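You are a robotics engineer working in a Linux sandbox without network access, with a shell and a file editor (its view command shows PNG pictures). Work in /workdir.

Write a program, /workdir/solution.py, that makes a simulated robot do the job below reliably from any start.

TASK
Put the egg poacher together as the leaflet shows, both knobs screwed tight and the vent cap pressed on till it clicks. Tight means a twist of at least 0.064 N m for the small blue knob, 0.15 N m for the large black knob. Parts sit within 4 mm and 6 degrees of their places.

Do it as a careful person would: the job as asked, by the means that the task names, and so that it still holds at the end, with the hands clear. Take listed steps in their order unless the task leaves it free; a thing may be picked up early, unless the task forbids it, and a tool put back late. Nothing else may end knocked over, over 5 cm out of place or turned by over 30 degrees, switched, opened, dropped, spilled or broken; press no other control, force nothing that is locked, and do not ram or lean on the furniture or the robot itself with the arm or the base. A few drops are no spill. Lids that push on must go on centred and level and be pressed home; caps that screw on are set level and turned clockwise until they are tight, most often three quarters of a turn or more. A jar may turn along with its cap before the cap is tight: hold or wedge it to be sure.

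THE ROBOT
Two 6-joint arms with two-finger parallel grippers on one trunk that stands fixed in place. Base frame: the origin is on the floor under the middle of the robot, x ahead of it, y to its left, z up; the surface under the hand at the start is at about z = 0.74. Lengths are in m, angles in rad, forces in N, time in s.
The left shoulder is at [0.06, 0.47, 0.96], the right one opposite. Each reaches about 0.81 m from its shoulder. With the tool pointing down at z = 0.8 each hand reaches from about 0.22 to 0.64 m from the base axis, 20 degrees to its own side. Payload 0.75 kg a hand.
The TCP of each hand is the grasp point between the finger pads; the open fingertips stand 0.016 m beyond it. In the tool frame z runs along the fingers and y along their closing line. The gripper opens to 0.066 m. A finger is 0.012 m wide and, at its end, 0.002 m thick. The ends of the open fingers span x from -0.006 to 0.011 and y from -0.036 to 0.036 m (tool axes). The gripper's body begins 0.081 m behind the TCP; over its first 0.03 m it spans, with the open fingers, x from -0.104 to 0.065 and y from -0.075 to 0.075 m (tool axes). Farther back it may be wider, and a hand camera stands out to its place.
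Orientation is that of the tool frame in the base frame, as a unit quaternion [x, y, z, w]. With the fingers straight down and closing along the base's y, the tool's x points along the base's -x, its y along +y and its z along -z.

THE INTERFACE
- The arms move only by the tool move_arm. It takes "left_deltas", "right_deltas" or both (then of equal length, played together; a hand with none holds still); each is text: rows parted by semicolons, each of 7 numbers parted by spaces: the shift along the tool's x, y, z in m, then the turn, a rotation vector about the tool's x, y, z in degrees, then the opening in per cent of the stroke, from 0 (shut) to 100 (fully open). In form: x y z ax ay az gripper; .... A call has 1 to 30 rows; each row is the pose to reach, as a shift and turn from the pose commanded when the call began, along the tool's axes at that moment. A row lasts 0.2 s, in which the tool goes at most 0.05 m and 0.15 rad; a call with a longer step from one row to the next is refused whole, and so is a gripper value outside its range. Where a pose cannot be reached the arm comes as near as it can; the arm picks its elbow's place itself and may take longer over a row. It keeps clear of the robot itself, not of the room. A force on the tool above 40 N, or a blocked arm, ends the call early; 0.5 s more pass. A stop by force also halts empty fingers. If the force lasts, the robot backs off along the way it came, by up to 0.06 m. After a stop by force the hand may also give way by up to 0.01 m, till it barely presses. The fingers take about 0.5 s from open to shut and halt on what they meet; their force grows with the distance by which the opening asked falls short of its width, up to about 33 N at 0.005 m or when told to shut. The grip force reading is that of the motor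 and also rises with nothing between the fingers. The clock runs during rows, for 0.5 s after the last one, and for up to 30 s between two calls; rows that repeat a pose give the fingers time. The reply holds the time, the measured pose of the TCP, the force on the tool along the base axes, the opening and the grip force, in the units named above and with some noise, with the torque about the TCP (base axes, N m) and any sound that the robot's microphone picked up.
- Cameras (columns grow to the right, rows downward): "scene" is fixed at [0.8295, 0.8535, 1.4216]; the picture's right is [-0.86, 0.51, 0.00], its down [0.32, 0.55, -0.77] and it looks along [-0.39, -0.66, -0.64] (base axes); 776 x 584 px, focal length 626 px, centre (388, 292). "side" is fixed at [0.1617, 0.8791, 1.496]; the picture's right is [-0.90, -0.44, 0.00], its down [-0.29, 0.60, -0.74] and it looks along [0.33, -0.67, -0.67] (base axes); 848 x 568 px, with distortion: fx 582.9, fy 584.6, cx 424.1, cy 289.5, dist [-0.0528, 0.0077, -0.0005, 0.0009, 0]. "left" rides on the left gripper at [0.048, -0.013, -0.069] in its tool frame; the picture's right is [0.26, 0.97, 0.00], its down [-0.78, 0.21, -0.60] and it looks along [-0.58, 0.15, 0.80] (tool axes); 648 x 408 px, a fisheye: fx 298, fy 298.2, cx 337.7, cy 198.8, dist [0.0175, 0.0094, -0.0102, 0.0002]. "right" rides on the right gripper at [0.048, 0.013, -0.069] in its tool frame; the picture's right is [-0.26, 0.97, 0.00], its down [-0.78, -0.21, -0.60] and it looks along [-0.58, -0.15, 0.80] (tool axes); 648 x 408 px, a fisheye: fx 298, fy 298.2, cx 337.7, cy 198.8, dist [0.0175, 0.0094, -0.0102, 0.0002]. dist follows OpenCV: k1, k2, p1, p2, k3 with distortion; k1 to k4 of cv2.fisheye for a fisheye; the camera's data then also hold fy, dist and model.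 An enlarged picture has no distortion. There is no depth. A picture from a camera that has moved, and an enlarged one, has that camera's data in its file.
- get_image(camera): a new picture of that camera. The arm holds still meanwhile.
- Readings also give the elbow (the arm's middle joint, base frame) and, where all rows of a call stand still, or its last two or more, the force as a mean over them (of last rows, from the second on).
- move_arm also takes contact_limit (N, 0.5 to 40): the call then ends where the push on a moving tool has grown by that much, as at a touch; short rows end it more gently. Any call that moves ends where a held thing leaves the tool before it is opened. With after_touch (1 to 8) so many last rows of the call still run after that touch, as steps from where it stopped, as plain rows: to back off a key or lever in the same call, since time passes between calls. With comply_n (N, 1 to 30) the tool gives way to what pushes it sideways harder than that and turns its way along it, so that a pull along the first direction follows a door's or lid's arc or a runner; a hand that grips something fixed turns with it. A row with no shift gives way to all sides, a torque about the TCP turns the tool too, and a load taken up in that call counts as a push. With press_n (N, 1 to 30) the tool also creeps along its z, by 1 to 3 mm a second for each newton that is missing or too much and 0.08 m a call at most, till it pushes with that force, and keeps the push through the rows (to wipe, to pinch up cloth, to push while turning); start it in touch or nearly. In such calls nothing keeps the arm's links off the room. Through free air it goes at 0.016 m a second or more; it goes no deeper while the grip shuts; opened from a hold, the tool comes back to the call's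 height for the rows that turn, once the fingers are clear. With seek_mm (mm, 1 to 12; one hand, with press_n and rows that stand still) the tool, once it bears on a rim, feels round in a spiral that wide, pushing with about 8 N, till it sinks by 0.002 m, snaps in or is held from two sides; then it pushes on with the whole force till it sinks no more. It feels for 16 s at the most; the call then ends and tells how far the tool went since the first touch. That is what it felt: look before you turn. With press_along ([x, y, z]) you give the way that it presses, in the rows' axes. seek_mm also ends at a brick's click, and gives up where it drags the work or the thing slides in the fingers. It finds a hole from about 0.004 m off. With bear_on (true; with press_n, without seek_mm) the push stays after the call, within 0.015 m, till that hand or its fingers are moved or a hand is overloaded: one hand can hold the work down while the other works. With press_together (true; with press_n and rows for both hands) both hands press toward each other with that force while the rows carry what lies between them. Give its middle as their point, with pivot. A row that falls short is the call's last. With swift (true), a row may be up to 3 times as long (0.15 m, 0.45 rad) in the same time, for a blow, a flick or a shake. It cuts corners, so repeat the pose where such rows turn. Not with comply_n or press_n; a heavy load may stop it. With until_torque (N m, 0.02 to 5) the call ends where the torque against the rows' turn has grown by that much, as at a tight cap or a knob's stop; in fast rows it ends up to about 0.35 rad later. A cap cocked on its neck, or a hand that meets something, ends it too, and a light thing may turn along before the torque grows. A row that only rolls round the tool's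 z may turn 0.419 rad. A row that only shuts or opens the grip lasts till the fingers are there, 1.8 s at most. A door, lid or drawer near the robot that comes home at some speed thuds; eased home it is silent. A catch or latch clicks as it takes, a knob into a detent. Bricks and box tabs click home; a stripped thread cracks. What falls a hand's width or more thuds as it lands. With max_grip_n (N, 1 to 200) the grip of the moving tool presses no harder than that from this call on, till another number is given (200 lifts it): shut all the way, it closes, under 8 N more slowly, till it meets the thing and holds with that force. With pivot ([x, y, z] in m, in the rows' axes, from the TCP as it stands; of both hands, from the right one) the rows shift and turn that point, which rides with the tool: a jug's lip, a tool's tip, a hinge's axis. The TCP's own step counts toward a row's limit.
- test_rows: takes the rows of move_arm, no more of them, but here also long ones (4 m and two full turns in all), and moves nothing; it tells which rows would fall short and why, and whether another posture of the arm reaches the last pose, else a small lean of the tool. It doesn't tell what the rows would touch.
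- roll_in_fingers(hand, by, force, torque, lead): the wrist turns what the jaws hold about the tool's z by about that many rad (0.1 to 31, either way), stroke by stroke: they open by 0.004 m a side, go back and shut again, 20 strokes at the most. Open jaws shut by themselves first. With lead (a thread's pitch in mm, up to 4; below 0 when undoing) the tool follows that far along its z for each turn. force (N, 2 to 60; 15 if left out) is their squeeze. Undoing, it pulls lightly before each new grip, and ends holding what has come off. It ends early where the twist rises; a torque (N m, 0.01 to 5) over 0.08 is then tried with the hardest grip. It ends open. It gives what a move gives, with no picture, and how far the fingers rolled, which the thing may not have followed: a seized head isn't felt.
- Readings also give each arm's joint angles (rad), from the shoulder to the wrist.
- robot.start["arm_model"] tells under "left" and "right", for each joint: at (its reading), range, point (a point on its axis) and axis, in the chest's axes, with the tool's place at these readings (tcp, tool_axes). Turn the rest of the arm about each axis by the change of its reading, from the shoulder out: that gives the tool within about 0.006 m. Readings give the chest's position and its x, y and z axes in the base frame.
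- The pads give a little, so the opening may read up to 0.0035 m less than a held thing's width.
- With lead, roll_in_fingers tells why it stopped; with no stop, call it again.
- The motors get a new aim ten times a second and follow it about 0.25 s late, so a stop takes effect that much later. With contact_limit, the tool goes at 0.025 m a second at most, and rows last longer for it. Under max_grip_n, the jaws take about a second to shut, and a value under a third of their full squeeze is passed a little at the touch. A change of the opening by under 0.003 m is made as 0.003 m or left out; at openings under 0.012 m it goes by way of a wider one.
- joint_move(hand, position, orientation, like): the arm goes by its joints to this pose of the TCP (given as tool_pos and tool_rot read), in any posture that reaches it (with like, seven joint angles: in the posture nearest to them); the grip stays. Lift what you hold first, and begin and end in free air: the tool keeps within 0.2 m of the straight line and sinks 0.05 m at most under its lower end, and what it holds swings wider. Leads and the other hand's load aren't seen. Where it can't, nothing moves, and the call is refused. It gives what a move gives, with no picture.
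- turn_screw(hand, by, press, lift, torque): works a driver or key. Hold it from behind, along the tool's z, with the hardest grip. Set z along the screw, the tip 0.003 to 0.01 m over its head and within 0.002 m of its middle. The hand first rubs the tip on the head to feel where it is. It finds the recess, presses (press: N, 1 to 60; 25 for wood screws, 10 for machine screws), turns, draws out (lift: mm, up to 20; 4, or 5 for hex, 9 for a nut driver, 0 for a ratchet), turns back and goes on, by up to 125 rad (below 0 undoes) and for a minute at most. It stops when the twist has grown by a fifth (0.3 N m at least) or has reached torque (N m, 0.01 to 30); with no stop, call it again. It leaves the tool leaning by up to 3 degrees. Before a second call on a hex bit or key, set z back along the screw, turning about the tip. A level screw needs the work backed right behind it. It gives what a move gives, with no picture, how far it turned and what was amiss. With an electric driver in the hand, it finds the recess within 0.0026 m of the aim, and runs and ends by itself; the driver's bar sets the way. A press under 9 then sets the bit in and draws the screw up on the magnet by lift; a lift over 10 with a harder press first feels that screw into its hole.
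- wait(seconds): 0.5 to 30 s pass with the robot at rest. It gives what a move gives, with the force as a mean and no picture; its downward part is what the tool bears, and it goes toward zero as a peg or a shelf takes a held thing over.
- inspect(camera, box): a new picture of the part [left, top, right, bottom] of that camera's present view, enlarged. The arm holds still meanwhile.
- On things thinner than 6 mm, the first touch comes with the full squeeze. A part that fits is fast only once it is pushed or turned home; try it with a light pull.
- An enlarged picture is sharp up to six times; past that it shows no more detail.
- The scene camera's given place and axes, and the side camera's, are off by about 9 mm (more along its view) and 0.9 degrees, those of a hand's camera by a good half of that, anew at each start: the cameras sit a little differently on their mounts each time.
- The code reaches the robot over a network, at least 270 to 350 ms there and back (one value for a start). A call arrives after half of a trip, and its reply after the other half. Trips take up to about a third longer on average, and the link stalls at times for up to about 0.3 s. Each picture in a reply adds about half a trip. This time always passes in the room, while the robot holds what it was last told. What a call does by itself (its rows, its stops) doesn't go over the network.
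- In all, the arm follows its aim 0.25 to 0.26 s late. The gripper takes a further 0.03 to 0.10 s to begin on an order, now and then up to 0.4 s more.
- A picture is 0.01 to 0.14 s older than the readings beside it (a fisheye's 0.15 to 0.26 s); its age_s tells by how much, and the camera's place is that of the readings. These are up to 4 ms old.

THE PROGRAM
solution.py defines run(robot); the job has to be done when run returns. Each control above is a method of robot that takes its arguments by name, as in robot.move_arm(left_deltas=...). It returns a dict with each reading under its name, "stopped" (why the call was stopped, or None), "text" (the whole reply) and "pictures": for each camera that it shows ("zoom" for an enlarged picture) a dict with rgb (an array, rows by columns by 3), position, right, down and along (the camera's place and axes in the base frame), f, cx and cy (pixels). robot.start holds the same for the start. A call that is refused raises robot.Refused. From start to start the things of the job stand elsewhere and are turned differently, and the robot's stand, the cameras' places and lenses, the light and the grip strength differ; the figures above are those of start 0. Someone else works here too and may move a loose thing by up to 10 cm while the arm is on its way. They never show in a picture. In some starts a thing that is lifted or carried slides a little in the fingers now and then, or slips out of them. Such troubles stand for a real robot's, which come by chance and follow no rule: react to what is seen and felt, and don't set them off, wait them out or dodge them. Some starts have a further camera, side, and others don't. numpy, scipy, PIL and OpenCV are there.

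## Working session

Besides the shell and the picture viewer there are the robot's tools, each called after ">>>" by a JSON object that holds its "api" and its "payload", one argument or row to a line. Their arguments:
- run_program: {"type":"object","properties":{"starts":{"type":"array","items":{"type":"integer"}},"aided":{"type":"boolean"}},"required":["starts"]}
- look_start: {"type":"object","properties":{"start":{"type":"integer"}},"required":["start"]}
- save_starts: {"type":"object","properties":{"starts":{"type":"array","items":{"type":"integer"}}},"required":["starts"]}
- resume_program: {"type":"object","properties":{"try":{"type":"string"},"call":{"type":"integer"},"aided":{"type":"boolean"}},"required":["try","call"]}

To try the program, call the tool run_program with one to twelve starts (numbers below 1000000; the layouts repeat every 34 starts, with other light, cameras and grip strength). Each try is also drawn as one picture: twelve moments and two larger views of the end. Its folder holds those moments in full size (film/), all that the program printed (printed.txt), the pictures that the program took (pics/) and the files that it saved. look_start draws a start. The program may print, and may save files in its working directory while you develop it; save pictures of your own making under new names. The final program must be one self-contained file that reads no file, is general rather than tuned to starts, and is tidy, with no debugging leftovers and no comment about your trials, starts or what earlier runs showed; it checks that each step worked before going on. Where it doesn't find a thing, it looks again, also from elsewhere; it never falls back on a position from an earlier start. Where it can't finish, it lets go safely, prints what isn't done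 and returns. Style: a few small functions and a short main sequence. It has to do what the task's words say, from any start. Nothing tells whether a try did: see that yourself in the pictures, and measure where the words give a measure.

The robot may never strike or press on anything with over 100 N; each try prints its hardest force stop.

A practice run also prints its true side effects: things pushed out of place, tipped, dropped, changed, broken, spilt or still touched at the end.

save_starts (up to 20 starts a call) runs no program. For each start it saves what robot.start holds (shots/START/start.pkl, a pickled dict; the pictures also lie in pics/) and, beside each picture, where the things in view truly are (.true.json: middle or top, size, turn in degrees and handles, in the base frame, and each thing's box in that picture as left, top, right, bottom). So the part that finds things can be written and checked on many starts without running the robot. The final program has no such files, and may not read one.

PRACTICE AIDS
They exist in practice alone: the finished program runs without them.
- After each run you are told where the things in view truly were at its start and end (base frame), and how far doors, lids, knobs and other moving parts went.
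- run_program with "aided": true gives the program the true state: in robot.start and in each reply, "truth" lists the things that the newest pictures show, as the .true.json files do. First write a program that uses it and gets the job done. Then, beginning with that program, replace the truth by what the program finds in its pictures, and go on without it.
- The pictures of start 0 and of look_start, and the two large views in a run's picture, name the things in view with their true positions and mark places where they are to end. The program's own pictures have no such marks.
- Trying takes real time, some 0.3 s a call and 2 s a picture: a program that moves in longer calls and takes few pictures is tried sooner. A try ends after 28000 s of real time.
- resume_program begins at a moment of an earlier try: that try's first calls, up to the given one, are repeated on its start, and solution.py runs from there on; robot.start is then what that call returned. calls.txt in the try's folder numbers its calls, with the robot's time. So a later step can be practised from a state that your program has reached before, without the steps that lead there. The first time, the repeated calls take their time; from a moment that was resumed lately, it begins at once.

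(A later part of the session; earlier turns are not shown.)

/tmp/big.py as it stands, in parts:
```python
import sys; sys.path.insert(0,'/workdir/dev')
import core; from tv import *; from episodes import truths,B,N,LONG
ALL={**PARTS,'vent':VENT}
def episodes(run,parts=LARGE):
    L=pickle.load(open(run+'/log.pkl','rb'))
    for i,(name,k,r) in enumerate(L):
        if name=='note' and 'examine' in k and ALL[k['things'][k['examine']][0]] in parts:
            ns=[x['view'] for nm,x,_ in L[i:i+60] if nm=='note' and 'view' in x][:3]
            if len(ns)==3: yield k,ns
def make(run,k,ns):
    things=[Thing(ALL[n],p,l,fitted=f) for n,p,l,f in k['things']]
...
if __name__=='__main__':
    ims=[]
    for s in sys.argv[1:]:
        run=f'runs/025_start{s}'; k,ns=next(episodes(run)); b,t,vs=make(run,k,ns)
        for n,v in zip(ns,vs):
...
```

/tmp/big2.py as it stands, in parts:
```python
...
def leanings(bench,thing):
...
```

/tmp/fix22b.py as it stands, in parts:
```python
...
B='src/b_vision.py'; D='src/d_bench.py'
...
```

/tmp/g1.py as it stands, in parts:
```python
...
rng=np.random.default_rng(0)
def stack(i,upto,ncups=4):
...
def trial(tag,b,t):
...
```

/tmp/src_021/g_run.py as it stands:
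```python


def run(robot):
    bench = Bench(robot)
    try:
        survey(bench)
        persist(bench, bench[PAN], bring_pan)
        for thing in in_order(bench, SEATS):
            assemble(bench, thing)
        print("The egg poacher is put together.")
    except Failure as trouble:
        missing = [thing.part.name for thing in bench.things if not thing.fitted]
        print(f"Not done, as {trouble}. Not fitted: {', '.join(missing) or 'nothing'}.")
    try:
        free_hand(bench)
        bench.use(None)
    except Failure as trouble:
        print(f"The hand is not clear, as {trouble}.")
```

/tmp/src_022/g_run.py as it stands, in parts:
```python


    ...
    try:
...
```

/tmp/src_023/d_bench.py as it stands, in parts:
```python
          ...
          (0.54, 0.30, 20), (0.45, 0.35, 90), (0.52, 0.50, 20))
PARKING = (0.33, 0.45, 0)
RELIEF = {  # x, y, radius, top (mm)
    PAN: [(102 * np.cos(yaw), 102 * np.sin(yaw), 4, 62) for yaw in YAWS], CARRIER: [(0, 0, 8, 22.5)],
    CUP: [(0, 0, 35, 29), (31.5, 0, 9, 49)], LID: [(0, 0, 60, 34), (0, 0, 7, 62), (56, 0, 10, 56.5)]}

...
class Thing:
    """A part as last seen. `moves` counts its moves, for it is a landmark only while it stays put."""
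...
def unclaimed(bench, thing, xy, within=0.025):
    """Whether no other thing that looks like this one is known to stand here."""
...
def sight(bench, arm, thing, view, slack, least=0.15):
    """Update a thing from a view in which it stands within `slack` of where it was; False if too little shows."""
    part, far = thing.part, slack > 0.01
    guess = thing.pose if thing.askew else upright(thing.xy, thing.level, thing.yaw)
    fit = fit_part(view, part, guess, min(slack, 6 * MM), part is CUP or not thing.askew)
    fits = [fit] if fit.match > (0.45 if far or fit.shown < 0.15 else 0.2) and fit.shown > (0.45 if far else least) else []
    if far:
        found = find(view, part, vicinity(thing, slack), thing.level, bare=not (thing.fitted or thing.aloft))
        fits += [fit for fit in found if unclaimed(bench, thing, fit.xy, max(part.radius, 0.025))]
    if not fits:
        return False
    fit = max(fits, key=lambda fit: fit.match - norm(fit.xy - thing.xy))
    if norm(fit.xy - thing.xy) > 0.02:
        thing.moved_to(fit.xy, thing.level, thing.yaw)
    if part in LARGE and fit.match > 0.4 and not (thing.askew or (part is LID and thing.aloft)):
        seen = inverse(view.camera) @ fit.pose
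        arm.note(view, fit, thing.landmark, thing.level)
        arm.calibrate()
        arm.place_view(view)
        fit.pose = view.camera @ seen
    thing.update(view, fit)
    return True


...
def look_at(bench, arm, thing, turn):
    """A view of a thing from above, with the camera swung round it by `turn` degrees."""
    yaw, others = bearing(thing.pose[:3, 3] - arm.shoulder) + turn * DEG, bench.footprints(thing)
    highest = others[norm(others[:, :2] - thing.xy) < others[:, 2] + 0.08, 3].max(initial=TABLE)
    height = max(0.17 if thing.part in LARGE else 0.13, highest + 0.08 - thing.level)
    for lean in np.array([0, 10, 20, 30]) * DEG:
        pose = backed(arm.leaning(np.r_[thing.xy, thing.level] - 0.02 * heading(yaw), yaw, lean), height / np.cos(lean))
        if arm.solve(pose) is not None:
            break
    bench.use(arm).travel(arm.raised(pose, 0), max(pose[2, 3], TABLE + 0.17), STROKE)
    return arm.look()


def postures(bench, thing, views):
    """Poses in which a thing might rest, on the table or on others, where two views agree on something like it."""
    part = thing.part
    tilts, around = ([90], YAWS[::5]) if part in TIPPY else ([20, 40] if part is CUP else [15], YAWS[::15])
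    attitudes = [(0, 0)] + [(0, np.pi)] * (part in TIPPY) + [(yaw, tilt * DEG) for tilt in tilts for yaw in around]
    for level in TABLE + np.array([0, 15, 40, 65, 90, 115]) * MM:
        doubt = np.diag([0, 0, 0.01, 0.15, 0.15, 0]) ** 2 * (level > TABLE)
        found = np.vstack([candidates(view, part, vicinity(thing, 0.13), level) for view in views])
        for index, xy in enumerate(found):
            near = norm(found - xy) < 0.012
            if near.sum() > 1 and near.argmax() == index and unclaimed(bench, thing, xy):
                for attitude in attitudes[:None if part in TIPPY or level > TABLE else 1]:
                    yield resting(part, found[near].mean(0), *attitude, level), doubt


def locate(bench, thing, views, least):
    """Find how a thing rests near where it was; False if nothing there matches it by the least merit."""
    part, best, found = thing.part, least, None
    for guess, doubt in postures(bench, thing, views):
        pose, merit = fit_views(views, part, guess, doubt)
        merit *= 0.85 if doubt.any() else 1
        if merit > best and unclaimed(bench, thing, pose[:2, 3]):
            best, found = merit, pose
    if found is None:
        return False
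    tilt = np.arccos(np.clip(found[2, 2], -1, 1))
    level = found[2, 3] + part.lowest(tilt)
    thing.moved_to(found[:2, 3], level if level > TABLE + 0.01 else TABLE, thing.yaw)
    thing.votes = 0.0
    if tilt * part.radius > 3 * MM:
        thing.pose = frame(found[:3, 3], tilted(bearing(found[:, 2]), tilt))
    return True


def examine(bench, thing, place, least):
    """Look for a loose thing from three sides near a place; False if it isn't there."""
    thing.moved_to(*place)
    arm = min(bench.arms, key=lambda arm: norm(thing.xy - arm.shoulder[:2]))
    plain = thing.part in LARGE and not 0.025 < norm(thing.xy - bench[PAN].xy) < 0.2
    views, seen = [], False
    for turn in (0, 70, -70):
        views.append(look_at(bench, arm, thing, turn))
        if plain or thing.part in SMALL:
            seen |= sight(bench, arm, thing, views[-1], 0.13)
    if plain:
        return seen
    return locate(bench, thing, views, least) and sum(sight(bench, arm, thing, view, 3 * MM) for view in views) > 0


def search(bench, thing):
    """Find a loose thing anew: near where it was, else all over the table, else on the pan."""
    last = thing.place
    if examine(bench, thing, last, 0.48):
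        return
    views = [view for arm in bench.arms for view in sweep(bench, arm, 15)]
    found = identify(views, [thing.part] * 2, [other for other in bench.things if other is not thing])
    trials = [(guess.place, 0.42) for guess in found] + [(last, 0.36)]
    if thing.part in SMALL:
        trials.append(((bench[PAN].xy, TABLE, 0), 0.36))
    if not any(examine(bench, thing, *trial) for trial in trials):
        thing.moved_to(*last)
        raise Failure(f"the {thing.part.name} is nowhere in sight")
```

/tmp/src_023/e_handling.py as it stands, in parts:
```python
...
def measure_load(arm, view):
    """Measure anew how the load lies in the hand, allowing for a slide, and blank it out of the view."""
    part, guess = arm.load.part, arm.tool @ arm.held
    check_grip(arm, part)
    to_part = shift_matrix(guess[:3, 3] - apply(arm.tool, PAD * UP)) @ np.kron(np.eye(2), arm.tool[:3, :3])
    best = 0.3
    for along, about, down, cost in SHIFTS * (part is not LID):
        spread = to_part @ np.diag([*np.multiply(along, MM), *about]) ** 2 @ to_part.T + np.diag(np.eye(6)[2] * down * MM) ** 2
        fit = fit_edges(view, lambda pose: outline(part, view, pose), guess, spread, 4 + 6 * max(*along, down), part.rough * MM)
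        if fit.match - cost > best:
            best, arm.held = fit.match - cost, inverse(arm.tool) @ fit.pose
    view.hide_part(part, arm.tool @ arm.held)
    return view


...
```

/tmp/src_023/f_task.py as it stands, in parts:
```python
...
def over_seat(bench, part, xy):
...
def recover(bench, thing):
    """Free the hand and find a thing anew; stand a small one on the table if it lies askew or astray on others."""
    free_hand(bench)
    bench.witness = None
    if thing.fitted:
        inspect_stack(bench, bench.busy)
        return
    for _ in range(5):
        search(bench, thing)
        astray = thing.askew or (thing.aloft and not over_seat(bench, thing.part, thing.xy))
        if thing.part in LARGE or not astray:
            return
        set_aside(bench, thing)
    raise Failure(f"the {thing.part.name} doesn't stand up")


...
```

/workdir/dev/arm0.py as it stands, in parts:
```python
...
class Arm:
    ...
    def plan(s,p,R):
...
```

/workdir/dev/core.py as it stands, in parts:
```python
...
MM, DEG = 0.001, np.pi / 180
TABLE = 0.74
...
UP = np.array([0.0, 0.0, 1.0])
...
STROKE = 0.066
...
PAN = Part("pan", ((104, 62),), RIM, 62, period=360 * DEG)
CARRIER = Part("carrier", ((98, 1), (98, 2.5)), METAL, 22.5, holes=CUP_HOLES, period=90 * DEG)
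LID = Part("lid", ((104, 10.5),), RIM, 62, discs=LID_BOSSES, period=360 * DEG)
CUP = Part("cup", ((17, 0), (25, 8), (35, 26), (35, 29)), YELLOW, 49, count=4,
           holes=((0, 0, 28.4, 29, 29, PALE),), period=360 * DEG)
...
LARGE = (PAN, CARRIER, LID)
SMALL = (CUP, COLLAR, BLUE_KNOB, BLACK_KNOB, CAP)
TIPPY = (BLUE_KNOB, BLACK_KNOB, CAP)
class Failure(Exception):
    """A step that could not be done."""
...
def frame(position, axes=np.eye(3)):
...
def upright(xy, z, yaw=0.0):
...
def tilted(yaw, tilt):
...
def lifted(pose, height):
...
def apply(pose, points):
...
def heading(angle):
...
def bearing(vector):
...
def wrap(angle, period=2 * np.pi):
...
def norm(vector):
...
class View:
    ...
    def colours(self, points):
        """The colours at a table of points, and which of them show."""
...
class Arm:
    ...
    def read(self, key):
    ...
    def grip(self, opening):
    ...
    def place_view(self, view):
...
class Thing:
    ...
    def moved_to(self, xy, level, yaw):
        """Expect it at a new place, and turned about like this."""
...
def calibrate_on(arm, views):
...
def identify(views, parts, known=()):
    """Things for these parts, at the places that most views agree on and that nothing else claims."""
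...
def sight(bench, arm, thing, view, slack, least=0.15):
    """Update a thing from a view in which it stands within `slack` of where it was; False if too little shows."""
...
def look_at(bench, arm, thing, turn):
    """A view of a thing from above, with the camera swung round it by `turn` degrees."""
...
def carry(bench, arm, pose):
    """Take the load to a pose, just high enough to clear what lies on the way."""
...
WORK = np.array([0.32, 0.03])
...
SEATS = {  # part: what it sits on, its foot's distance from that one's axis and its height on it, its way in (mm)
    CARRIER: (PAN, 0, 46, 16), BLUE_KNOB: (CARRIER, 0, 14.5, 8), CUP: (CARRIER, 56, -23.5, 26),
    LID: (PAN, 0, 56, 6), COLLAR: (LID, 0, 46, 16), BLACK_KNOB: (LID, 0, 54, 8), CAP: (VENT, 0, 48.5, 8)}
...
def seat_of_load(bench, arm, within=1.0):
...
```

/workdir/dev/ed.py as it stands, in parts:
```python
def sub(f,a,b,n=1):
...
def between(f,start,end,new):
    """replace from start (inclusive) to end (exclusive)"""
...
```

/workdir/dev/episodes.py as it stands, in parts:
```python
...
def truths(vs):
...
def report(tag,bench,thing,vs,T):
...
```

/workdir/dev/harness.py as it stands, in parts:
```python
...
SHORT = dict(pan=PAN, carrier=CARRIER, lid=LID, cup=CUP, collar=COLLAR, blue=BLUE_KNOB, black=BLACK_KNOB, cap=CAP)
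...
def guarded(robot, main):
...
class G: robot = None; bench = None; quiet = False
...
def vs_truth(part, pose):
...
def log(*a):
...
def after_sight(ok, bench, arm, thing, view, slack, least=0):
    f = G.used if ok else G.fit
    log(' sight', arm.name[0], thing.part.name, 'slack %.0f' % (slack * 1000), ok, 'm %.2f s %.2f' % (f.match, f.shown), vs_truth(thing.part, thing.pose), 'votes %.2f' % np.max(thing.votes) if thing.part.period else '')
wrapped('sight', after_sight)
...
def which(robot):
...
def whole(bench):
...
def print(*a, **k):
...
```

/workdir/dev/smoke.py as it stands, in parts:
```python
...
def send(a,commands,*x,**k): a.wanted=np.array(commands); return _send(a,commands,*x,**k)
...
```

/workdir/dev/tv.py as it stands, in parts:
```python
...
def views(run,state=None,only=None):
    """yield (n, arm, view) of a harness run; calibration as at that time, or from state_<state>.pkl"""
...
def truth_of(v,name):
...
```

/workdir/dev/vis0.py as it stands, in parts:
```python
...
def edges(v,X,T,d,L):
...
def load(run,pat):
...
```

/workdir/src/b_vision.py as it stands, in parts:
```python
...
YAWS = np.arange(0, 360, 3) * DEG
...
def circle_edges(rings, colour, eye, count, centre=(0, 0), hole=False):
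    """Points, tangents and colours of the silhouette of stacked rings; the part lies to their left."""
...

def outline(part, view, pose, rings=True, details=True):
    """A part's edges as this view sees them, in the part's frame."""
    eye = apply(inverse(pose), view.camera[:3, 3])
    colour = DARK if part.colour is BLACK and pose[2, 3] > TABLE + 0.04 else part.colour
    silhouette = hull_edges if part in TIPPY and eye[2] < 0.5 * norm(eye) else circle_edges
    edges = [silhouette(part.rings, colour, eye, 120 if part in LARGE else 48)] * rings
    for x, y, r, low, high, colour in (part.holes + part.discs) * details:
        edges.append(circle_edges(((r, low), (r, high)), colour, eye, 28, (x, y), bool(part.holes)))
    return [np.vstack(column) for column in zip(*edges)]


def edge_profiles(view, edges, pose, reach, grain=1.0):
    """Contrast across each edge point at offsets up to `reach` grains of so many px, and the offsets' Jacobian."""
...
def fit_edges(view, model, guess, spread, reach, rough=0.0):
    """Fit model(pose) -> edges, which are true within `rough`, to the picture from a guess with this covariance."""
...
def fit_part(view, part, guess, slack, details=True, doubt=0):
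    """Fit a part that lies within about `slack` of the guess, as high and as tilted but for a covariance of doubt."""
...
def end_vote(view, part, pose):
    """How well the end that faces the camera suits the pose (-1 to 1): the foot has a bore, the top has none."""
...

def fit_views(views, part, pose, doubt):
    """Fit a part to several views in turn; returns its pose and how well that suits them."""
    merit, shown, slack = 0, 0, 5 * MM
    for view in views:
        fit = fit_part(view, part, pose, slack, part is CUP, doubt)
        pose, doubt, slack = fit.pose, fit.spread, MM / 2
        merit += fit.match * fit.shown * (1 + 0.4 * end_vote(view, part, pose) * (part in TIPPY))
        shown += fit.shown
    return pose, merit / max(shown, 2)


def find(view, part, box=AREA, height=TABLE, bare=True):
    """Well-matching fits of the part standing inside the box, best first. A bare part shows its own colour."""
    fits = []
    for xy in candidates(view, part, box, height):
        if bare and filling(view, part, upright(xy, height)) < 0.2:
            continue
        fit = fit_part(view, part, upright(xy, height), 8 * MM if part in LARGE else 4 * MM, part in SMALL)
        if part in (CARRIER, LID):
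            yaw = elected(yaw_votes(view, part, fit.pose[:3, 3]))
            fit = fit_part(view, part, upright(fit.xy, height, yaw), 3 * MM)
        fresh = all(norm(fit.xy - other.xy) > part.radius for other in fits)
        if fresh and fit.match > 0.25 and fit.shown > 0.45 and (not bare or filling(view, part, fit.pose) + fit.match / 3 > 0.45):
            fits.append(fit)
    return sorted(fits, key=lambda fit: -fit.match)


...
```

```bash
cd /workdir; export OMP_NUM_THREADS=1; python3 - <<'EOF'
import sys; sys.path.insert(0,'dev')
from ed import *
v,d,e,f='src/b_vision.py','src/d_bench.py','src/e_handling.py','src/f_task.py'
sub(v,'''def outline(part, view, pose, rings=True, details=True):
    """A part's edges as this view sees them, in the part's frame."""''','''def outline(part, view, pose, rings=True, details=True):
    """A part's edges as this view sees them, in the part's frame; the details off its axis need its true yaw."""''')
sub(v,'''    for x, y, r, low, high, colour in (part.holes + part.discs) * details:
        edges.append(circle_edges(((r, low), (r, high)), colour, eye, 28, (x, y), bool(part.holes)))
''','''    for x, y, r, low, high, colour in part.holes + part.discs:
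        if details or x == y == 0:
            edges.append(circle_edges(((r, low), (r, high)), colour, eye, 28, (x, y), bool(part.holes)))
''')
sub(v,'''def fit_views(views, part, pose, doubt):''','''def plausibility(view, part, pose):
    """A factor for what tells like outlines apart: the lid from the pan by its boss, a foot from a top by its bore."""
    if part is LID:
        contrast, _, _ = edge_profiles(view, outline(part, view, pose, False, False), pose, 2)
        return 0.35 + 1.45 * np.clip(contrast.max(1) / 0.2, 0, 1).mean()
    return 1 + 0.4 * end_vote(view, part, pose) if part in TIPPY else 1


def fit_views(views, part, pose, doubt):''')
sub(v,'fit = fit_part(view, part, pose, slack, part is CUP, doubt)','fit = fit_part(view, part, pose, slack, False, doubt)')
sub(v,'merit += fit.match * fit.shown * (1 + 0.4 * end_vote(view, part, pose) * (part in TIPPY))','merit += fit.match * fit.shown * plausibility(view, part, pose)')
sub(v,'8 * MM if part in LARGE else 4 * MM, part in SMALL)','8 * MM if part in LARGE else 4 * MM, False)')
sub(d,'min(slack, 6 * MM), part is CUP or not thing.askew)','min(slack, 6 * MM), not thing.askew)')
sub(d,'''PARKING = (0.33, 0.45, 0)
''','''PARKING = (0.33, 0.45, 0)
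ON_RIM = (  # how a large part may lie on the pan: its distance from the axis, its height (mm) and its tilt outward (degrees)
    (0, 52, 0), (-12, 59, 10), (-40, 55, 18), (50, 62, 0), (110, 45, 30), (145, 37, 24), (185, 32, 19))
''')
sub(d,'''    height = max(0.17 if thing.part in LARGE else 0.13, highest + 0.08 - thing.level)
''','''    height, aside = (TABLE + 0.25 - thing.level, 0.05) if thing.part in LARGE else (0.13, 0.02)
    height = max(height, highest + 0.08 - thing.level)
''')
sub(d,'np.r_[thing.xy, thing.level] - 0.02 * heading(yaw), yaw, lean)','np.r_[thing.xy, thing.level] - aside * heading(yaw), yaw, lean)')
sub(d,'''def locate(bench, thing, views, least):''','''def leanings(bench, thing):
    """Poses near where it was in which a large thing might lie on the pan's rim."""
    for distance, height, tilt in ON_RIM:
        for yaw in np.linspace(0, 2 * np.pi, int(abs(distance) / 7 + tilt / 2 + 1), endpoint=False):
            pose = frame(np.r_[bench[PAN].xy, TABLE + height * MM] + distance * MM * heading(yaw), tilted(yaw, tilt * DEG))
            if norm(pose[:2, 3] - thing.xy) < 0.15:
                yield pose, np.diag([0.01, 0.01, 0.005, 0.06, 0.06, 0]) ** 2


def locate(bench, thing, views, least):''')
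sub(d,'''    for guess, doubt in postures(bench, thing, views):
''','''    for guess, doubt in leanings(bench, thing) if part in LARGE else postures(bench, thing, views):
''')
sub(d,'if tilt * part.radius > 3 * MM:','if tilt > max(3 * MM / part.radius, 3 * DEG):')
sub(d,'plain = thing.part in LARGE and not 0.025 < norm(thing.xy - bench[PAN].xy) < 0.2','plain = thing.part is PAN or (thing.part in LARGE and norm(thing.xy - bench[PAN].xy) > 0.2)')
sub(d,'''    if thing.part in SMALL:
        trials.append(((bench[PAN].xy, TABLE, 0), 0.36))
''','''    if thing.part is not PAN:
        trials.append(((bench[PAN].xy, TABLE, 0), 0.36))
''')
sub(d,'''    tilts, around = ([90], YAWS[::5]) if part in TIPPY else ([20, 40] if part is CUP else [15], YAWS[::15])''','''    tilts, around = ([90], YAWS[::5]) if part in TIPPY else ([20, 40] if part is CUP else [15], YAWS[::15])''')
sub(d,'"""Poses in which a thing might rest, on the table','"""Poses in which a small thing might rest, on the table')
sub(e,'fit = fit_edges(view, lambda pose: outline(part, view, pose), guess, spread, 4 + 6 * max(*along, down), part.rough * MM)','''fit = fit_edges(view, lambda pose: outline(part, view, pose, details=not arm.load.askew),
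                        guess, spread, 4 + 6 * max(*along, down), part.rough * MM)''')
sub(f,'''stand a small one on the table if it lies askew or astray on others."""''','''stand it on the table if it lies askew or astray on others."""''')
sub(f,'''        astray = thing.askew or (thing.aloft and not over_seat(bench, thing.part, thing.xy))
        if thing.part in LARGE or not astray:
            return
''','''        if not thing.askew and (not thing.aloft or over_seat(bench, thing.part, thing.xy)):
            return
''')
EOF
bash dev/build.sh; cat > /tmp/big4.py <<'EOF'
import sys; sys.path.insert(0,'/tmp')
from big import *
from episodes import report
for s in sys.argv[1:]:
    run=f'runs/025_start{s}'
    for k,ns in list(episodes(run))[:2]:
        b,t,vs=make(run,k,ns); report(f'{s} {ns}',b,t,vs,truths(vs))
        if t.askew:
            class A:
                def note(*a): pass
            for v in vs:
                f=fit_part(v,t.part,t.pose,3*MM,False); print('     m %.2f s %.2f'%(f.match,f.shown),end='')
            print()
EOF
(python3 /tmp/big4.py 205 211 212 216 > /tmp/a.txt & python3 /tmp/big4.py 213 214 217 > /tmp/b.txt; wait); cat /tmp/a.txt /tmp/b.txt; cat /tmp/g1.py | head -50
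```

```text
205 [111, 113, 120] carrier True merit 0.68/0.37 level 38 tilt 12 true tilt 12 z 69 err [-2. -3. -1.] n 87 4s 
     m 0.86 s 0.70     m 0.76 s 0.73     m 0.78 s 0.69
205 [173, 175, 182] carrier True merit 0.67/0.37 level 39 tilt 11 true tilt 12 z 69 err [-2. -3. -1.] n 87 5s 
     m 0.82 s 0.71     m 0.79 s 0.73     m 0.78 s 0.70
211 [100, 102, 109] carrier True merit 0.68/0.38 level 36 tilt 13 true tilt 13 z 68 err [-3. -7. -0.] n 81 5s 
     m 0.82 s 0.69     m 0.79 s 0.76     m 0.78 s 0.68
211 [154, 156, 163] carrier True merit 0.69/0.39 level 36 tilt 13 true tilt 13 z 68 err [-3. -7. -0.] n 81 4s 
     m 0.84 s 0.69     m 0.82 s 0.74     m 0.78 s 0.68
212 [97, 99, 106] lid True merit 0.58/0.41 level 51 tilt 10 true tilt 9 z 91 err [ 6. -0. -2.] n 86 7s 
     m 0.32 s 0.75     m 0.37 s 0.78     m 0.55 s 0.73
212 [119, 121, 128] lid True merit 0.60/0.44 level 52 tilt 9 true tilt 9 z 91 err [ 6.  0. -1.] n 95 8s 
     m 0.31 s 0.73     m 0.45 s 0.76     m 0.64 s 0.73
216 [68, 70, 77] lid False merit 0.68/0.43 level 56 tilt 0 true tilt 6 z 90 err [-5. 11. -3.] n 81 7s BAD
216 [120, 122, 129] lid False merit 0.72/0.38 level 56 tilt 0 true tilt 6 z 90 err [-5. 11. -3.] n 81 6s BAD
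213 [71, 75, 77] lid False merit 0.31/0.14 level 0 tilt 0 true tilt 24 z 68 err [ 10.  92. -37.] n 78 6s BAD
213 [117, 119, 121] lid False merit 0.32/0.13 level 0 tilt 0 true tilt 24 z 68 err [ 10.  92. -37.] n 78 6s BAD
214 [102, 106, 110] lid True merit 0.50/0.32 level 0 tilt 23 true tilt 24 z 68 err [ 6. -1. -1.] n 58 4s 
     m 0.32 s 0.70     m 0.39 s 0.69     m 0.38 s 0.72
214 [146, 148, 152] lid True merit 0.48/0.28 level 0 tilt 23 true tilt 24 z 68 err [ 6. -1. -0.] n 58 4s 
     m 0.31 s 0.70     m 0.33 s 0.68     m 0.36 s 0.72
217 [81, 88, 90] lid True merit 0.44/0.28 level 0 tilt 23 true tilt 23 z 66 err [-3.  2. -2.] n 72 5s 
     m 0.41 s 0.64     m 0.38 s 0.55     m 0.34 s 0.69
217 [142, 144, 146] lid True merit 0.39/0.29 level 0 tilt 23 true tilt 23 z 66 err [-3.  1. -2.] n 72 5s 
     m 0.36 s 0.64     m 0.32 s 0.49     m 0.38 s 0.70
import sys; sys.path.insert(0,'/workdir/dev')
from mock import *
rng=np.random.default_rng(0)
def stack(i,upto,ncups=4):
    b=setup(i); pan=b[PAN]; pan.moved_to(WORK,TABLE,pan.yaw); pan.fitted=True; k=0
    for t in in_order(b,SEATS):
        if t.part is upto and (upto is not CUP or k==ncups): return b,t
        k+=t.part is CUP
        s=seats(b,t.part)[0]; t.moved_to(s[:2,3],s[2,3],bearing(s[:,0])); t.fitted=True
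        if t.part is LID: b.things.append(Thing(VENT,t.pose@frame([56*MM,0,0]),t.level,fitted=True))
def trial(tag,b,t):
    t0=time.time(); c=any_grip(b,b.arms,t)
    if not c: return print(tag,'NO GRIP')
    arm,grip,held=c; tool=t.pose@grip; cl=clearance(b,tool,t)
    arm.load,arm.held=t,held; poses=(righted_poses if t.tumbled else standing_poses)(b,arm)
    pose=next((p for p in poses if workable(b,arm,holding_at(arm,p),t)),None)
    print(tag,arm.name[0],'lean %.0f clear %.0f'%(np.degrees(np.arccos(min(1,-tool[2,2]))),cl*1000),'held tilt %.0f'%np.degrees(np.arccos(min(1,-held[2,2]))),'NO PLACE' if pose is None else 'down tilt %.0f'%np.degrees(np.arccos(pose[2,2])),'%.0fs'%(time.time()-t0),end=' | ')
for i in range(16):
    b,t=stack(i,CUP,i%4); s=seats(b,CUP)[0]; d=bearing(s[:,0])+rng.choice([0,0,1,2,3,4,5]); tl=rng.uniform(25,50)*DEG
    t.moved_to(s[:2,3],TABLE+.029,0); t.pose=frame(np.r_[s[:2,3],TABLE+.06]-tilted(d,tl)[:,2]*.0245,tilted(d,tl)); trial('cup%d'%np.degrees(tl),b,t)
print()
dome=lambda r:TABLE+.0665+.0355*np.sqrt(1-(r/.1)**2)
for part in (COLLAR,BLACK_KNOB,CAP):
  for i in range(8):
    b,t=stack(i,part); r=rng.uniform(.035,.08); d=rng.uniform(0,7); tl=np.arctan((dome(r-.001)-dome(r))/.001) if part is COLLAR or i%2 else np.pi/2
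    t.moved_to(WORK+r*heading(d)[:2],dome(r),0); t.pose=resting(part,t.xy,d if tl<1 else rng.uniform(0,7),tl,dome(r)-part.radius*np.sin(tl)*(tl<1)); trial(N[part]+'%d'%np.degrees(tl),b,t)
  print()
for part in (CARRIER,LID):
  for i in range(6):
    b,t=stack(i,part); r=rng.uniform(.03,.15); d=rng.uniform(0,7); tl=(20 if r>.1 else 4)*DEG
    t.moved_to(WORK+r*heading(d)[:2],TABLE+(.055 if r<.1 else 0),0); t.pose=resting(part,t.xy,d,tl,t.level); trial(N[part]+'%d'%np.degrees(tl),b,t)
  print()
```

```bash
cd /workdir; export OMP_NUM_THREADS=1; python3 - <<'EOF'
import sys; sys.path.insert(0,'dev')
from ed import *
sub('src/d_bench.py','if merit > best and unclaimed(bench, thing, pose[:2, 3]):','if merit > best and (part in LARGE or unclaimed(bench, thing, pose[:2, 3])):')
EOF
bash dev/build.sh; cat > /tmp/big5.py <<'EOF'
# false positives: the pan with cups and no lid on it (views of inspect_stack before the lid), and true positives: the seated lid
import sys,re; sys.path.insert(0,'/tmp')
from big import *
def best(vs,part,xy):
    b=B([Thing(PAN,upright(xy,TABLE))]); t=Thing(part,upright(xy,TABLE))
    p,m=max((fit_views(vs,part,g,d) for g,d in leanings(b,t)),key=lambda r:r[1])
    return '%.2f z %.0f tilt %.0f'%(m*.85,(p[2,3]-TABLE)*1000,np.degrees(np.arccos(p[2,2].clip(-1,1))))
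for run in sorted(glob.glob('runs/022_start*'))[int(sys.argv[1])::2]:
    L=open(run+'/log.txt').read().split('\n'); i=[k for k,l in enumerate(L) if 'INSTALLED cup' in l]
    if len(i)<4: continue
    ns=[int(re.match(r'\[(\d+)',l)[1]) for l in L[i[-1]:] if re.search('sight . pan slack 6',l)][:2]
    if len(ns)<2: continue
    vs=[v for _,a,v in views(run,only=ns)]; xy=truth_of(vs[0],'pan')[0][:2,3]; out=best(vs,LID,xy)
    j=[k for k,l in enumerate(L) if 'INSTALLED lid' in l]
    if j:
        ns=[int(re.match(r'\[(\d+)',l)[1]) for l in L[j[0]-4:] if re.search('sight . lid slack [36] ',l)][:2]
        vs=[v for _,a,v in views(run,only=ns)]; out+='   | seated '+best(vs,LID,xy)+str(ns)
    print(run,'no lid',out,flush=True)
EOF
(python3 /tmp/big5.py 0 > /tmp/a.txt & python3 /tmp/big5.py 1 > /tmp/b.txt; wait); cat /tmp/a.txt /tmp/b.txt
```

```text
runs/022_start170 no lid 0.45 z 53 tilt 1   | seated 0.29 z 56 tilt 0[371, 387]
runs/022_start172 no lid 0.58 z 51 tilt 1   | seated 0.33 z 55 tilt 0[383, 397]
runs/022_start175 no lid 0.63 z 50 tilt 1   | seated 0.31 z 55 tilt 0[439, 452]
runs/022_start181 no lid 0.50 z 53 tilt 1   | seated 0.25 z 56 tilt 1[411, 425]
runs/022_start193 no lid 0.50 z 52 tilt 0   | seated 0.33 z 56 tilt 0[475, 490]
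runs/022_start171 no lid 0.41 z 50 tilt 2   | seated 0.58 z 56 tilt 0[487, 546]
runs/022_start174 no lid 0.39 z 50 tilt 0   | seated 0.32 z 53 tilt 1[403, 416]
runs/022_start180 no lid 0.51 z 49 tilt 1   | seated 0.28 z 53 tilt 1[446, 459]
runs/022_start202 no lid 0.46 z 51 tilt 1   | seated 0.24 z 55 tilt 1[467, 483]
```

```bash
cd /workdir; export OMP_NUM_THREADS=1; cat > /tmp/big6.py <<'EOF'
import sys,re; sys.path.insert(0,'/tmp')
from big import *
def cues(view,pose):
    c,_,shown=edge_profiles(view,outline(LID,view,pose,False,False),pose,2); boss=(np.clip(c.max(1)/0.2,0,1)).mean()
    pts=np.multiply.outer((.25,.45,.65,.8),heading(YAWS[::3]))*LID.radius+UP*.03
    rgb,free=view.colours(apply(pose,pts)); t=(np.log(rgb+.03)@[-.5,1,-.5])[free>0]
    return 'b%.2f t%+.0f/%+.0f'%(boss,*(np.percentile(t,(15,30))*1000))
def at(v,z,part):
    xy=truth_of(v,'pan')[0][:2,3]; return fit_part(v,LID,upright(xy,TABLE+z*MM),6*MM,False).pose
for run in sorted(glob.glob('runs/02[12]_start*'))[int(sys.argv[1])::2]:
    L=open(run+'/log.txt').read().split('\n'); i=[k for k,l in enumerate(L) if 'INSTALLED cup' in l]
    if len(i)<4: continue
    ns=[int(re.match(r'\[(\d+)',l)[1]) for l in L[i[-1]:] if re.search('sight . pan slack 6',l)][:2]
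    if len(ns)<2: continue
    out=' '.join(cues(v,at(v,51.5,PAN)) for _,a,v in views(run,only=ns))
    j=[k for k,l in enumerate(L) if 'INSTALLED lid' in l]
    if j:
        ns=[int(re.match(r'\[(\d+)',l)[1]) for l in L[j[0]-4:j[0]] if re.search('sight . lid slack 3 ',l)][:1]
        out+='   | seated '+' '.join(cues(v,at(v,56,LID)) for _,a,v in views(run,only=ns))
    print(run[5:],'no lid',out,flush=True)
EOF
(python3 /tmp/big6.py 0 > /tmp/a.txt & python3 /tmp/big6.py 1 > /tmp/b.txt; wait); cat /tmp/a.txt /tmp/b.txt
```

```text
021_start140 no lid b0.42 t-23/-21 b0.45 t-24/-22   | seated b0.93 t-6/+6
021_start144 no lid b0.65 t-29/-27 b0.67 t-30/-27   | seated b0.99 t-6/+6
021_start150 no lid b0.62 t-25/-22 b0.62 t-26/-23   | seated b0.98 t-5/+5
021_start161 no lid b0.50 t-37/-33 b0.62 t-41/-38   | seated b0.97 t-15/-6
021_start165 no lid b0.53 t-42/-37 b0.76 t-42/-40   | seated b1.00 t-14/-2
022_start170 no lid b0.71 t-34/-31 b0.67 t-33/-31   | seated b0.98 t+3/+12
022_start172 no lid b0.67 t-25/-23 b0.63 t-27/-24   | seated b0.98 t+4/+15
022_start175 no lid b0.76 t-33/-27 b0.68 t-32/-28   | seated b0.99 t+1/+8
022_start181 no lid b0.65 t-33/-29 b0.72 t-32/-30   | seated b0.98 t+7/+13
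022_start193 no lid b0.46 t-32/-29 b0.61 t-31/-26   | seated b0.94 t+1/+7
021_start154 no lid b0.57 t-24/-21 b0.57 t-25/-22   | seated b0.96 t+3/+7
021_start160 no lid b0.54 t-29/-26 b0.71 t-29/-27   | seated b0.97 t-6/+11
021_start164 no lid b0.39 t-27/-24 b0.56 t-27/-25   | seated b0.95 t-2/+9
022_start171 no lid b0.38 t-39/-34 b0.83 t-40/-36   | seated b1.00 t+3/+14
022_start174 no lid b0.50 t-27/-23 b0.47 t-25/-23   | seated b0.99 t-6/+5
022_start180 no lid b0.41 t-25/-21 b0.61 t-25/-22   | seated b1.00 t-10/+0
022_start202 no lid b0.51 t-22/-18 b0.60 t-23/-19   | seated b0.87 t-6/+5
```

```bash
cd /workdir; export OMP_NUM_THREADS=1; python3 - <<'EOF'
import sys; sys.path.insert(0,'dev')
from ed import *
between('src/b_vision.py','def plausibility(','def fit_views(','''def lid_vote(view, pose):
    """How well the inside of a rim suits the lid rather than the pan (-1 to 2): it is all tinted and has a boss."""
    boss = edge_profiles(view, outline(LID, view, pose, False, False), pose, 2)[0].max(1)
    points = np.multiply.outer((26, 47, 68, 83), heading(YAWS[::3])) + 30 * UP
    rgb, free = view.colours(apply(pose, points * MM))
    clear = (np.log(rgb + 0.03) @ [-0.5, 1, -0.5] < -0.016) * free
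    return 4 * np.clip(boss / 0.2, 0, 1).mean() - 1.5 - 5 * clear.sum() / (free.sum() + 1)


''')
sub('src/b_vision.py','''        merit += fit.match * fit.shown * plausibility(view, part, pose)
''','''        vote = end_vote(view, part, pose) if part in TIPPY else lid_vote(view, pose) if part is LID else 0
        merit += fit.match * fit.shown * (1 + 0.4 * vote)
''')
sub('src/b_vision.py','rather than the pan (-1 to 2)','rather than the pan')
EOF
bash dev/build.sh; (python3 /tmp/big4.py 212 216 217 > /tmp/a.txt & (python3 /tmp/big4.py 213 214; python3 /tmp/big5.py 0) > /tmp/b.txt; wait); grep -v "^  " /tmp/a.txt /tmp/b.txt
```

```text
/tmp/a.txt:212 [97, 99, 106] lid True merit 0.56/0.35 level 51 tilt 10 true tilt 9 z 91 err [ 6. -0. -2.] n 86 4s 
/tmp/a.txt:212 [119, 121, 128] lid True merit 0.59/0.38 level 52 tilt 9 true tilt 9 z 91 err [ 6.  0. -1.] n 95 5s 
/tmp/a.txt:216 [68, 70, 77] lid True merit 0.74/0.46 level 54 tilt 7 true tilt 6 z 90 err [ 7.  2. -3.] n 81 5s 
/tmp/a.txt:216 [120, 122, 129] lid True merit 0.79/0.40 level 54 tilt 7 true tilt 6 z 90 err [ 7.  2. -3.] n 81 4s 
/tmp/a.txt:217 [81, 88, 90] lid True merit 0.42/0.04 level 0 tilt 23 true tilt 23 z 66 err [-3.  2. -2.] n 72 4s 
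/tmp/a.txt:217 [142, 144, 146] lid True merit 0.36/0.08 level 0 tilt 23 true tilt 23 z 66 err [-3.  1. -2.] n 72 4s 
/tmp/b.txt:213 [71, 75, 77] lid False merit 0.13/0.07 level 0 tilt 0 true tilt 24 z 68 err [ 10.  92. -37.] n 78 5s BAD
/tmp/b.txt:213 [117, 119, 121] lid False merit 0.11/0.07 level 0 tilt 0 true tilt 24 z 68 err [ 10.  92. -37.] n 78 4s BAD
/tmp/b.txt:214 [102, 106, 110] lid True merit 0.41/0.19 level 0 tilt 23 true tilt 24 z 68 err [ 6. -1. -1.] n 58 3s 
/tmp/b.txt:214 [146, 148, 152] lid True merit 0.39/0.10 level 0 tilt 23 true tilt 24 z 68 err [ 6. -1. -0.] n 58 5s 
/tmp/b.txt:runs/022_start170 no lid 0.25 z 53 tilt 1   | seated 0.26 z 56 tilt 0[371, 387]
/tmp/b.txt:runs/022_start172 no lid 0.29 z 51 tilt 1   | seated 0.29 z 55 tilt 0[383, 397]
/tmp/b.txt:runs/022_start175 no lid 0.35 z 50 tilt 1   | seated 0.27 z 55 tilt 0[439, 452]
/tmp/b.txt:runs/022_start181 no lid 0.26 z 53 tilt 1   | seated 0.21 z 56 tilt 1[411, 425]
/tmp/b.txt:runs/022_start193 no lid 0.20 z 52 tilt 0   | seated 0.28 z 56 tilt 0[475, 490]
```

```bash
cd /workdir; export OMP_NUM_THREADS=1; python3 - <<'EOF'
import sys; sys.path.insert(0,'dev')
from ed import *
between('src/d_bench.py','def examine(','def search(','''def lies_flat(bench, thing):
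    """Whether a thing can only stand on the table, as the pan does and any large part that is clear of it."""
    return thing.part is PAN or (thing.part in LARGE and norm(thing.xy - bench[PAN].xy) > 0.2)


def examine(bench, thing, place, least):
    """Look for a loose thing from three sides near a place; False if it isn't there."""
    thing.moved_to(*place)
    arm = min(bench.arms, key=lambda arm: norm(thing.xy - arm.shoulder[:2]))
    views, seen = [], False
    for turn in (0, 70, -70):
        views.append(look_at(bench, arm, thing, turn))
        if thing.part in SMALL or lies_flat(bench, thing):
            seen |= sight(bench, arm, thing, views[-1], 0.13)
    if lies_flat(bench, thing):
        return seen
    return locate(bench, thing, views, least) and sum(sight(bench, arm, thing, view, 3 * MM) for view in views) > 0


''')
EOF
bash dev/build.sh; cat > /tmp/sv4.py <<'EOF'
import sys; sys.path.insert(0,'/workdir/dev')
import core; from tv import *
N={v:k for k,v in P.items()}
for run in sorted(glob.glob(sys.argv[2]))[int(sys.argv[1])::2]:
    n1=pickle.load(open(run+'/state_survey.pkl','rb'))['n']; V={}
    for n,a,v in views(run,only=range(n1+1)): v.n=n; V.setdefault(a,[]).append(v)
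    for a,vs in V.items(): a.error=np.zeros(15); a.error_spread=np.linalg.inv(a.prior); [a.place_view(v) for v in vs]; calibrate_on(a,vs)
    vs=sum(V.values(),[]); th=identify(vs,[p for p in LARGE+SMALL for _ in range(p.count)]); worst=0; ys=[]
    for t in th:
        T=min((x for v in vs for x in truth_of(v,N[t.part])),key=lambda x:norm(x[:2,3]-t.xy)); worst=max(worst,norm(T[:2,3]-t.xy))
        if t.part.period: ys.append(round(np.degrees(wrap(t.yaw-bearing(T[:,0]),t.part.period))))
    print(run[5:],len(vs),len(th),'worst %.0f'%(worst*1000),ys,flush=True)
EOF
(python3 /tmp/sv4.py 0 'runs/02[02]_start*' > /tmp/a.txt & python3 /tmp/sv4.py 1 'runs/02[02]_start*' > /tmp/b.txt; wait); cat /tmp/a.txt /tmp/b.txt
```

```text
020_start105 14 11 worst 7 [1, 0, 0, 0, 0, -1, 0]
020_start111 14 11 worst 6 [0, -1, -1, 0, 0, 0, 1]
020_start117 14 11 worst 4 [0, 0, 0, 0, 0, 1, 0]
020_start122 14 11 worst 8 [0, 0, 1, 0, 0, 0, 0]
020_start128 14 11 worst 11 [0, -1, 0, 0, 0, 1, 0]
020_start132 14 11 worst 13 [0, 0, 0, 0, 0, 0, 0]
022_start170 14 11 worst 5 [0, 0, 0, 1, -1, 0, 0]
022_start172 14 11 worst 5 [1, -1, 1, 0, 0, 0, -1]
022_start175 14 11 worst 5 [1, 0, 0, 0, 0, -2, 0]
022_start181 14 11 worst 4 [0, 1, 0, 0, 0, 0, -1]
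022_start186 14 11 worst 4 [0, -1, -1, 0, 0, -1, 0]
022_start193 14 11 worst 6 [0, 1, 1, 1, 0, -2, -1]
020_start109 14 11 worst 6 [0, 0, 1, 0, 0, 0, 0]
020_start114 14 11 worst 7 [0, 0, -1, 0, 0, -1, 0]
020_start119 14 11 worst 3 [0, -1, 0, 1, 0, 1, -3]
020_start124 28 11 worst 11 [0, 0, 1, 1, 0, 0, 0]
020_start129 14 11 worst 7 [-1, 0, 0, 0, 0, 1, 0]
020_start133 14 11 worst 10 [0, 0, 1, 2, 0, 0, 0]
022_start171 14 11 worst 6 [0, 1, 0, 0, 0, -1, 0]
022_start174 14 11 worst 6 [1, -1, 0, 0, 0, -1, 0]
022_start180 14 11 worst 6 [0, 0, 3, 0, 1, 0, 0]
022_start183 14 11 worst 7 [0, 0, 0, 0, -1, 0, 0]
022_start191 14 11 worst 8 [0, -1, -1, 0, -1, 0, -2]
022_start202 14 11 worst 8 [0, 0, -2, -1, -1, 0, -1]
```

```bash
cd /workdir; export OMP_NUM_THREADS=1; cat dev/x9.py; cat > dev/x12.py <<'EOF'
_run = run
def drop(arm):
    arm.send([arm.command] * 3, min(STROKE, float(arm.read('opening')) + 0.014)); arm.grip(0)
_offer = offer
def offer(bench, arm):
    part = arm.load.part
    if G.plan.get(part):
        far = G.plan[part].pop(0) * MM; seat = seat_of_load(bench, arm)
        way = bearing(arm.load.xy - seat[:2, 3]) if far > 0.03 else G.rng.uniform(0, 7)
        carry(bench, arm, lifted(frame(seat[:3, 3] + far * heading(way), seat[:3, :3]), SEATS[part][3] * MM + 0.025))
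        drop(arm); log('DROPPED', part.name, far * 1000, 't %.0f' % arm.reading['time_s']); raise Failure('it was dropped on purpose')
    return _offer(bench, arm)
def drops(**k): return {SHORT[n]: [v] for n, v in k.items()}
PLANS = {3: drops(carrier=6, cap=2), 7: drops(carrier=110, collar=4), 9: drops(lid=5, black=2), 12: drops(lid=130, cap=4), 15: drops(lid=10, collar=10),
         17: drops(black=5, cap=1), 20: drops(collar=2, black=10), 22: drops(lid=60, blue=2), 26: drops(cap=8), 27: drops(collar=20, blue=5), 30: drops(black=1, carrier=12), 31: drops(cap=3, lid=3)}
def main(robot):
    i = which(robot); G.rng = np.random.default_rng(i); G.plan = PLANS.get(i, {})
    _run(robot); log('END', 't %.0f' % G.bench.left.reading['time_s'], whole(G.bench))
_recover = recover
def recover(bench, thing):
    if max(a.reading['time_s'] for a in bench.arms) > 1900: raise Failure('time is up')
    _recover(bench, thing); log('RECOVERED', thing.part.name, 'level %.0f' % (1000 * (thing.level - TABLE)), vs_truth(thing.part, thing.pose))
def run(robot): guarded(robot, main)
EOF
bash dev/mockall.sh 0 2>&1 | tail -5; bash dev/build.sh src/g_run.py dev/harness.py dev/x12.py; python3 dev/smoke.py 1 2>&1 | tail -5;  python3 dev/smoke.py 9 2>&1 | tail -8; cat > /tmp/g2.py <<'EOF'
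exec(open('/tmp/g1.py').read().split('for i in range(16)')[0])
for part in (CARRIER,LID):
  for i in range(34):
    b,t=stack(i,part); d=rng.uniform(0,7); r,z,tl=ON_RIM[[1,5][i%2]]
    t.moved_to(WORK+r*MM*heading(d)[:2],TABLE+(.04 if r<0 else 0),0); t.pose=frame(np.r_[t.xy,TABLE+z*MM],tilted(d,tl*DEG))
    if r>0 and t.xy[0]<.3: continue
    trial(f'{i} '+N[part]+'%d'%tl,b,t)
  print()
EOF
python3 /tmp/g2.py 2>&1 | sed 's/held tilt/ht/g; s/down tilt/dt/g'
```

```text
_run = run
def main(robot):
    _run(robot)
    if robot.start.get('truth'): log('END', 't %.0f' % G.bench.left.reading['time_s'], whole(G.bench))
def run(robot): guarded(robot, main)
29 l:carrier(0)6cm | >r:blue(0/0) l:rim(12)10cm >l:cup(8/1) l:cup(28)18cm | 898s 99 cpu 21 clear 48 carrier vs blue knob
30 r:blue(0)7cm l:carrier(0)7cm | >r:blue(0/0) >l:cup(8/2) l:rim(36)21cm r:black(4)5cm >r:cap(20/19) | 924s 104 cpu 19 clear 46 blue knob vs collar
31 l:blue(0)9cm | >l:cup(20/3) l:rim(36)21cm r:black(4)5cm | 876s 97 cpu 21 clear 40 carrier vs cup
32 r:lid(0)11cm | >l:cup(8/2) >r:collar(4/2) | 843s 87 cpu 20 clear 33 carrier vs blue knob
33 | >l:cup(20/10) | 797s 82 cpu 23 clear 32 carrier vs cup
The egg poacher is put together.
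smoke ended, robot time 917, cpu 40
Traceback (most recent call last):
  File "/workdir/dev/smoke.py", line 8, in <module>
    import glob; L=pickle.load(open(sorted(glob.glob(f'/workdir/runs/018_start{i}/log.pkl'))[0],'rb')); start['truth']=L[0][2]['truth']
                                    ~~~~~~~~~~~~~~~~~~~~~~~~~~~~~~~~~~~~~~~~~~~~~~~~~~~~~~~~^^^
IndexError: list index out of range
0 carrier10 l lean 0 clear 50 ht 10 dt 0 0s | 2 carrier10 l lean 0 clear 42 ht 10 dt 0 0s | 3 carrier24 l lean 0 clear 32 ht 24 dt 0 0s | 4 carrier10 l lean 0 clear 42 ht 10 dt 0 0s | 5 carrier24 l lean 0 clear 32 ht 24 dt 0 0s | 6 carrier10 l lean 0 clear 50 ht 10 dt 0 0s | 7 carrier24 r lean 0 clear 23 ht 24 dt 0 0s | 8 carrier10 l lean 0 clear 50 ht 10 dt 0 0s | 9 carrier24 l lean 0 clear 32 ht 24 dt 0 0s | 10 carrier10 l lean 0 clear 50 ht 10 dt 0 0s | 11 carrier24 l lean 4 clear 23 ht 27 dt 0 0s | 12 carrier10 l lean 0 clear 50 ht 10 dt 0 0s | 13 carrier24 l lean 0 clear 32 ht 24 dt 0 0s | 14 carrier10 l lean 0 clear 50 ht 10 dt 0 0s | 15 carrier24 l lean 0 clear 26 ht 24 dt 0 0s | 16 carrier10 l lean 0 clear 50 ht 10 dt 0 0s | 18 carrier10 l lean 0 clear 52 ht 10 dt 0 0s | 20 carrier10 l lean 0 clear 50 ht 10 dt 0 0s | 21 carrier24 l lean 0 clear 19 ht 24 dt 0 0s | 22 carrier10 l lean 0 clear 50 ht 10 dt 0 0s | 24 carrier10 l lean 0 clear 50 ht 10 dt 0 0s | 26 carrier10 l lean 0 clear 28 ht 10 dt 0 0s | 27 carrier24 l lean 0 clear 32 ht 24 dt 0 0s | 28 carrier10 l lean 0 clear 50 ht 10 dt 0 0s | 30 carrier10 l lean 0 clear 50 ht 10 dt 0 0s | 32 carrier10 l lean 0 clear 50 ht 10 dt 0 0s | 33 carrier24 r lean 0 clear 26 ht 24 NO PLACE 0s | 
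0 lid10 l lean 0 clear 24 ht 10 dt 0 0s | 2 lid10 l lean 0 clear 24 ht 10 dt 0 0s | 3 lid24 l lean 8 clear 43 ht 30 dt 0 0s | 4 lid10 l lean 0 clear 24 ht 10 dt 0 0s | 6 lid10 l lean 0 clear 24 ht 10 dt 0 0s | 8 lid10 l lean 0 clear 24 ht 10 dt 0 0s | 10 lid10 l lean 0 clear 24 ht 10 dt 0 0s | 11 lid24 l lean 8 clear 34 ht 30 dt 0 0s | 12 lid10 l lean 0 clear 24 ht 10 dt 0 0s | 14 lid10 l lean 0 clear 24 ht 10 dt 0 0s | 15 lid24 r lean 0 clear 18 ht 24 dt 0 0s | 16 lid10 l lean 0 clear 24 ht 10 dt 0 0s | 17 lid24 l lean 0 clear 49 ht 24 dt 0 0s | 18 lid10 l lean 0 clear 24 ht 10 dt 0 0s | 19 lid24 l lean 0 clear 52 ht 24 dt 0 0s | 20 lid10 l lean 0 clear 24 ht 10 dt 0 0s | 21 lid24 l lean 0 clear 49 ht 24 dt 0 0s | 22 lid10 l lean 0 clear 24 ht 10 dt 0 0s | 23 lid24 r lean 0 clear 18 ht 24 dt 0 0s | 24 lid10 l lean 0 clear 24 ht 10 dt 0 0s | 25 lid24 l lean 0 clear 52 ht 24 dt 0 0s | 26 lid10 l lean 0 clear 24 ht 10 dt 0 0s | 27 lid24 l lean 0 clear 49 ht 24 dt 0 0s | 28 lid10 l lean 0 clear 24 ht 10 dt 0 0s | 30 lid10 l lean 0 clear 24 ht 10 dt 0 0s | 31 lid24 r lean 0 clear 49 ht 24 dt 0 0s | 32 lid10 l lean 0 clear 24 ht 10 dt 0 0s | 33 lid24 l lean 0 clear 52 ht 24 dt 0 0s | 
```

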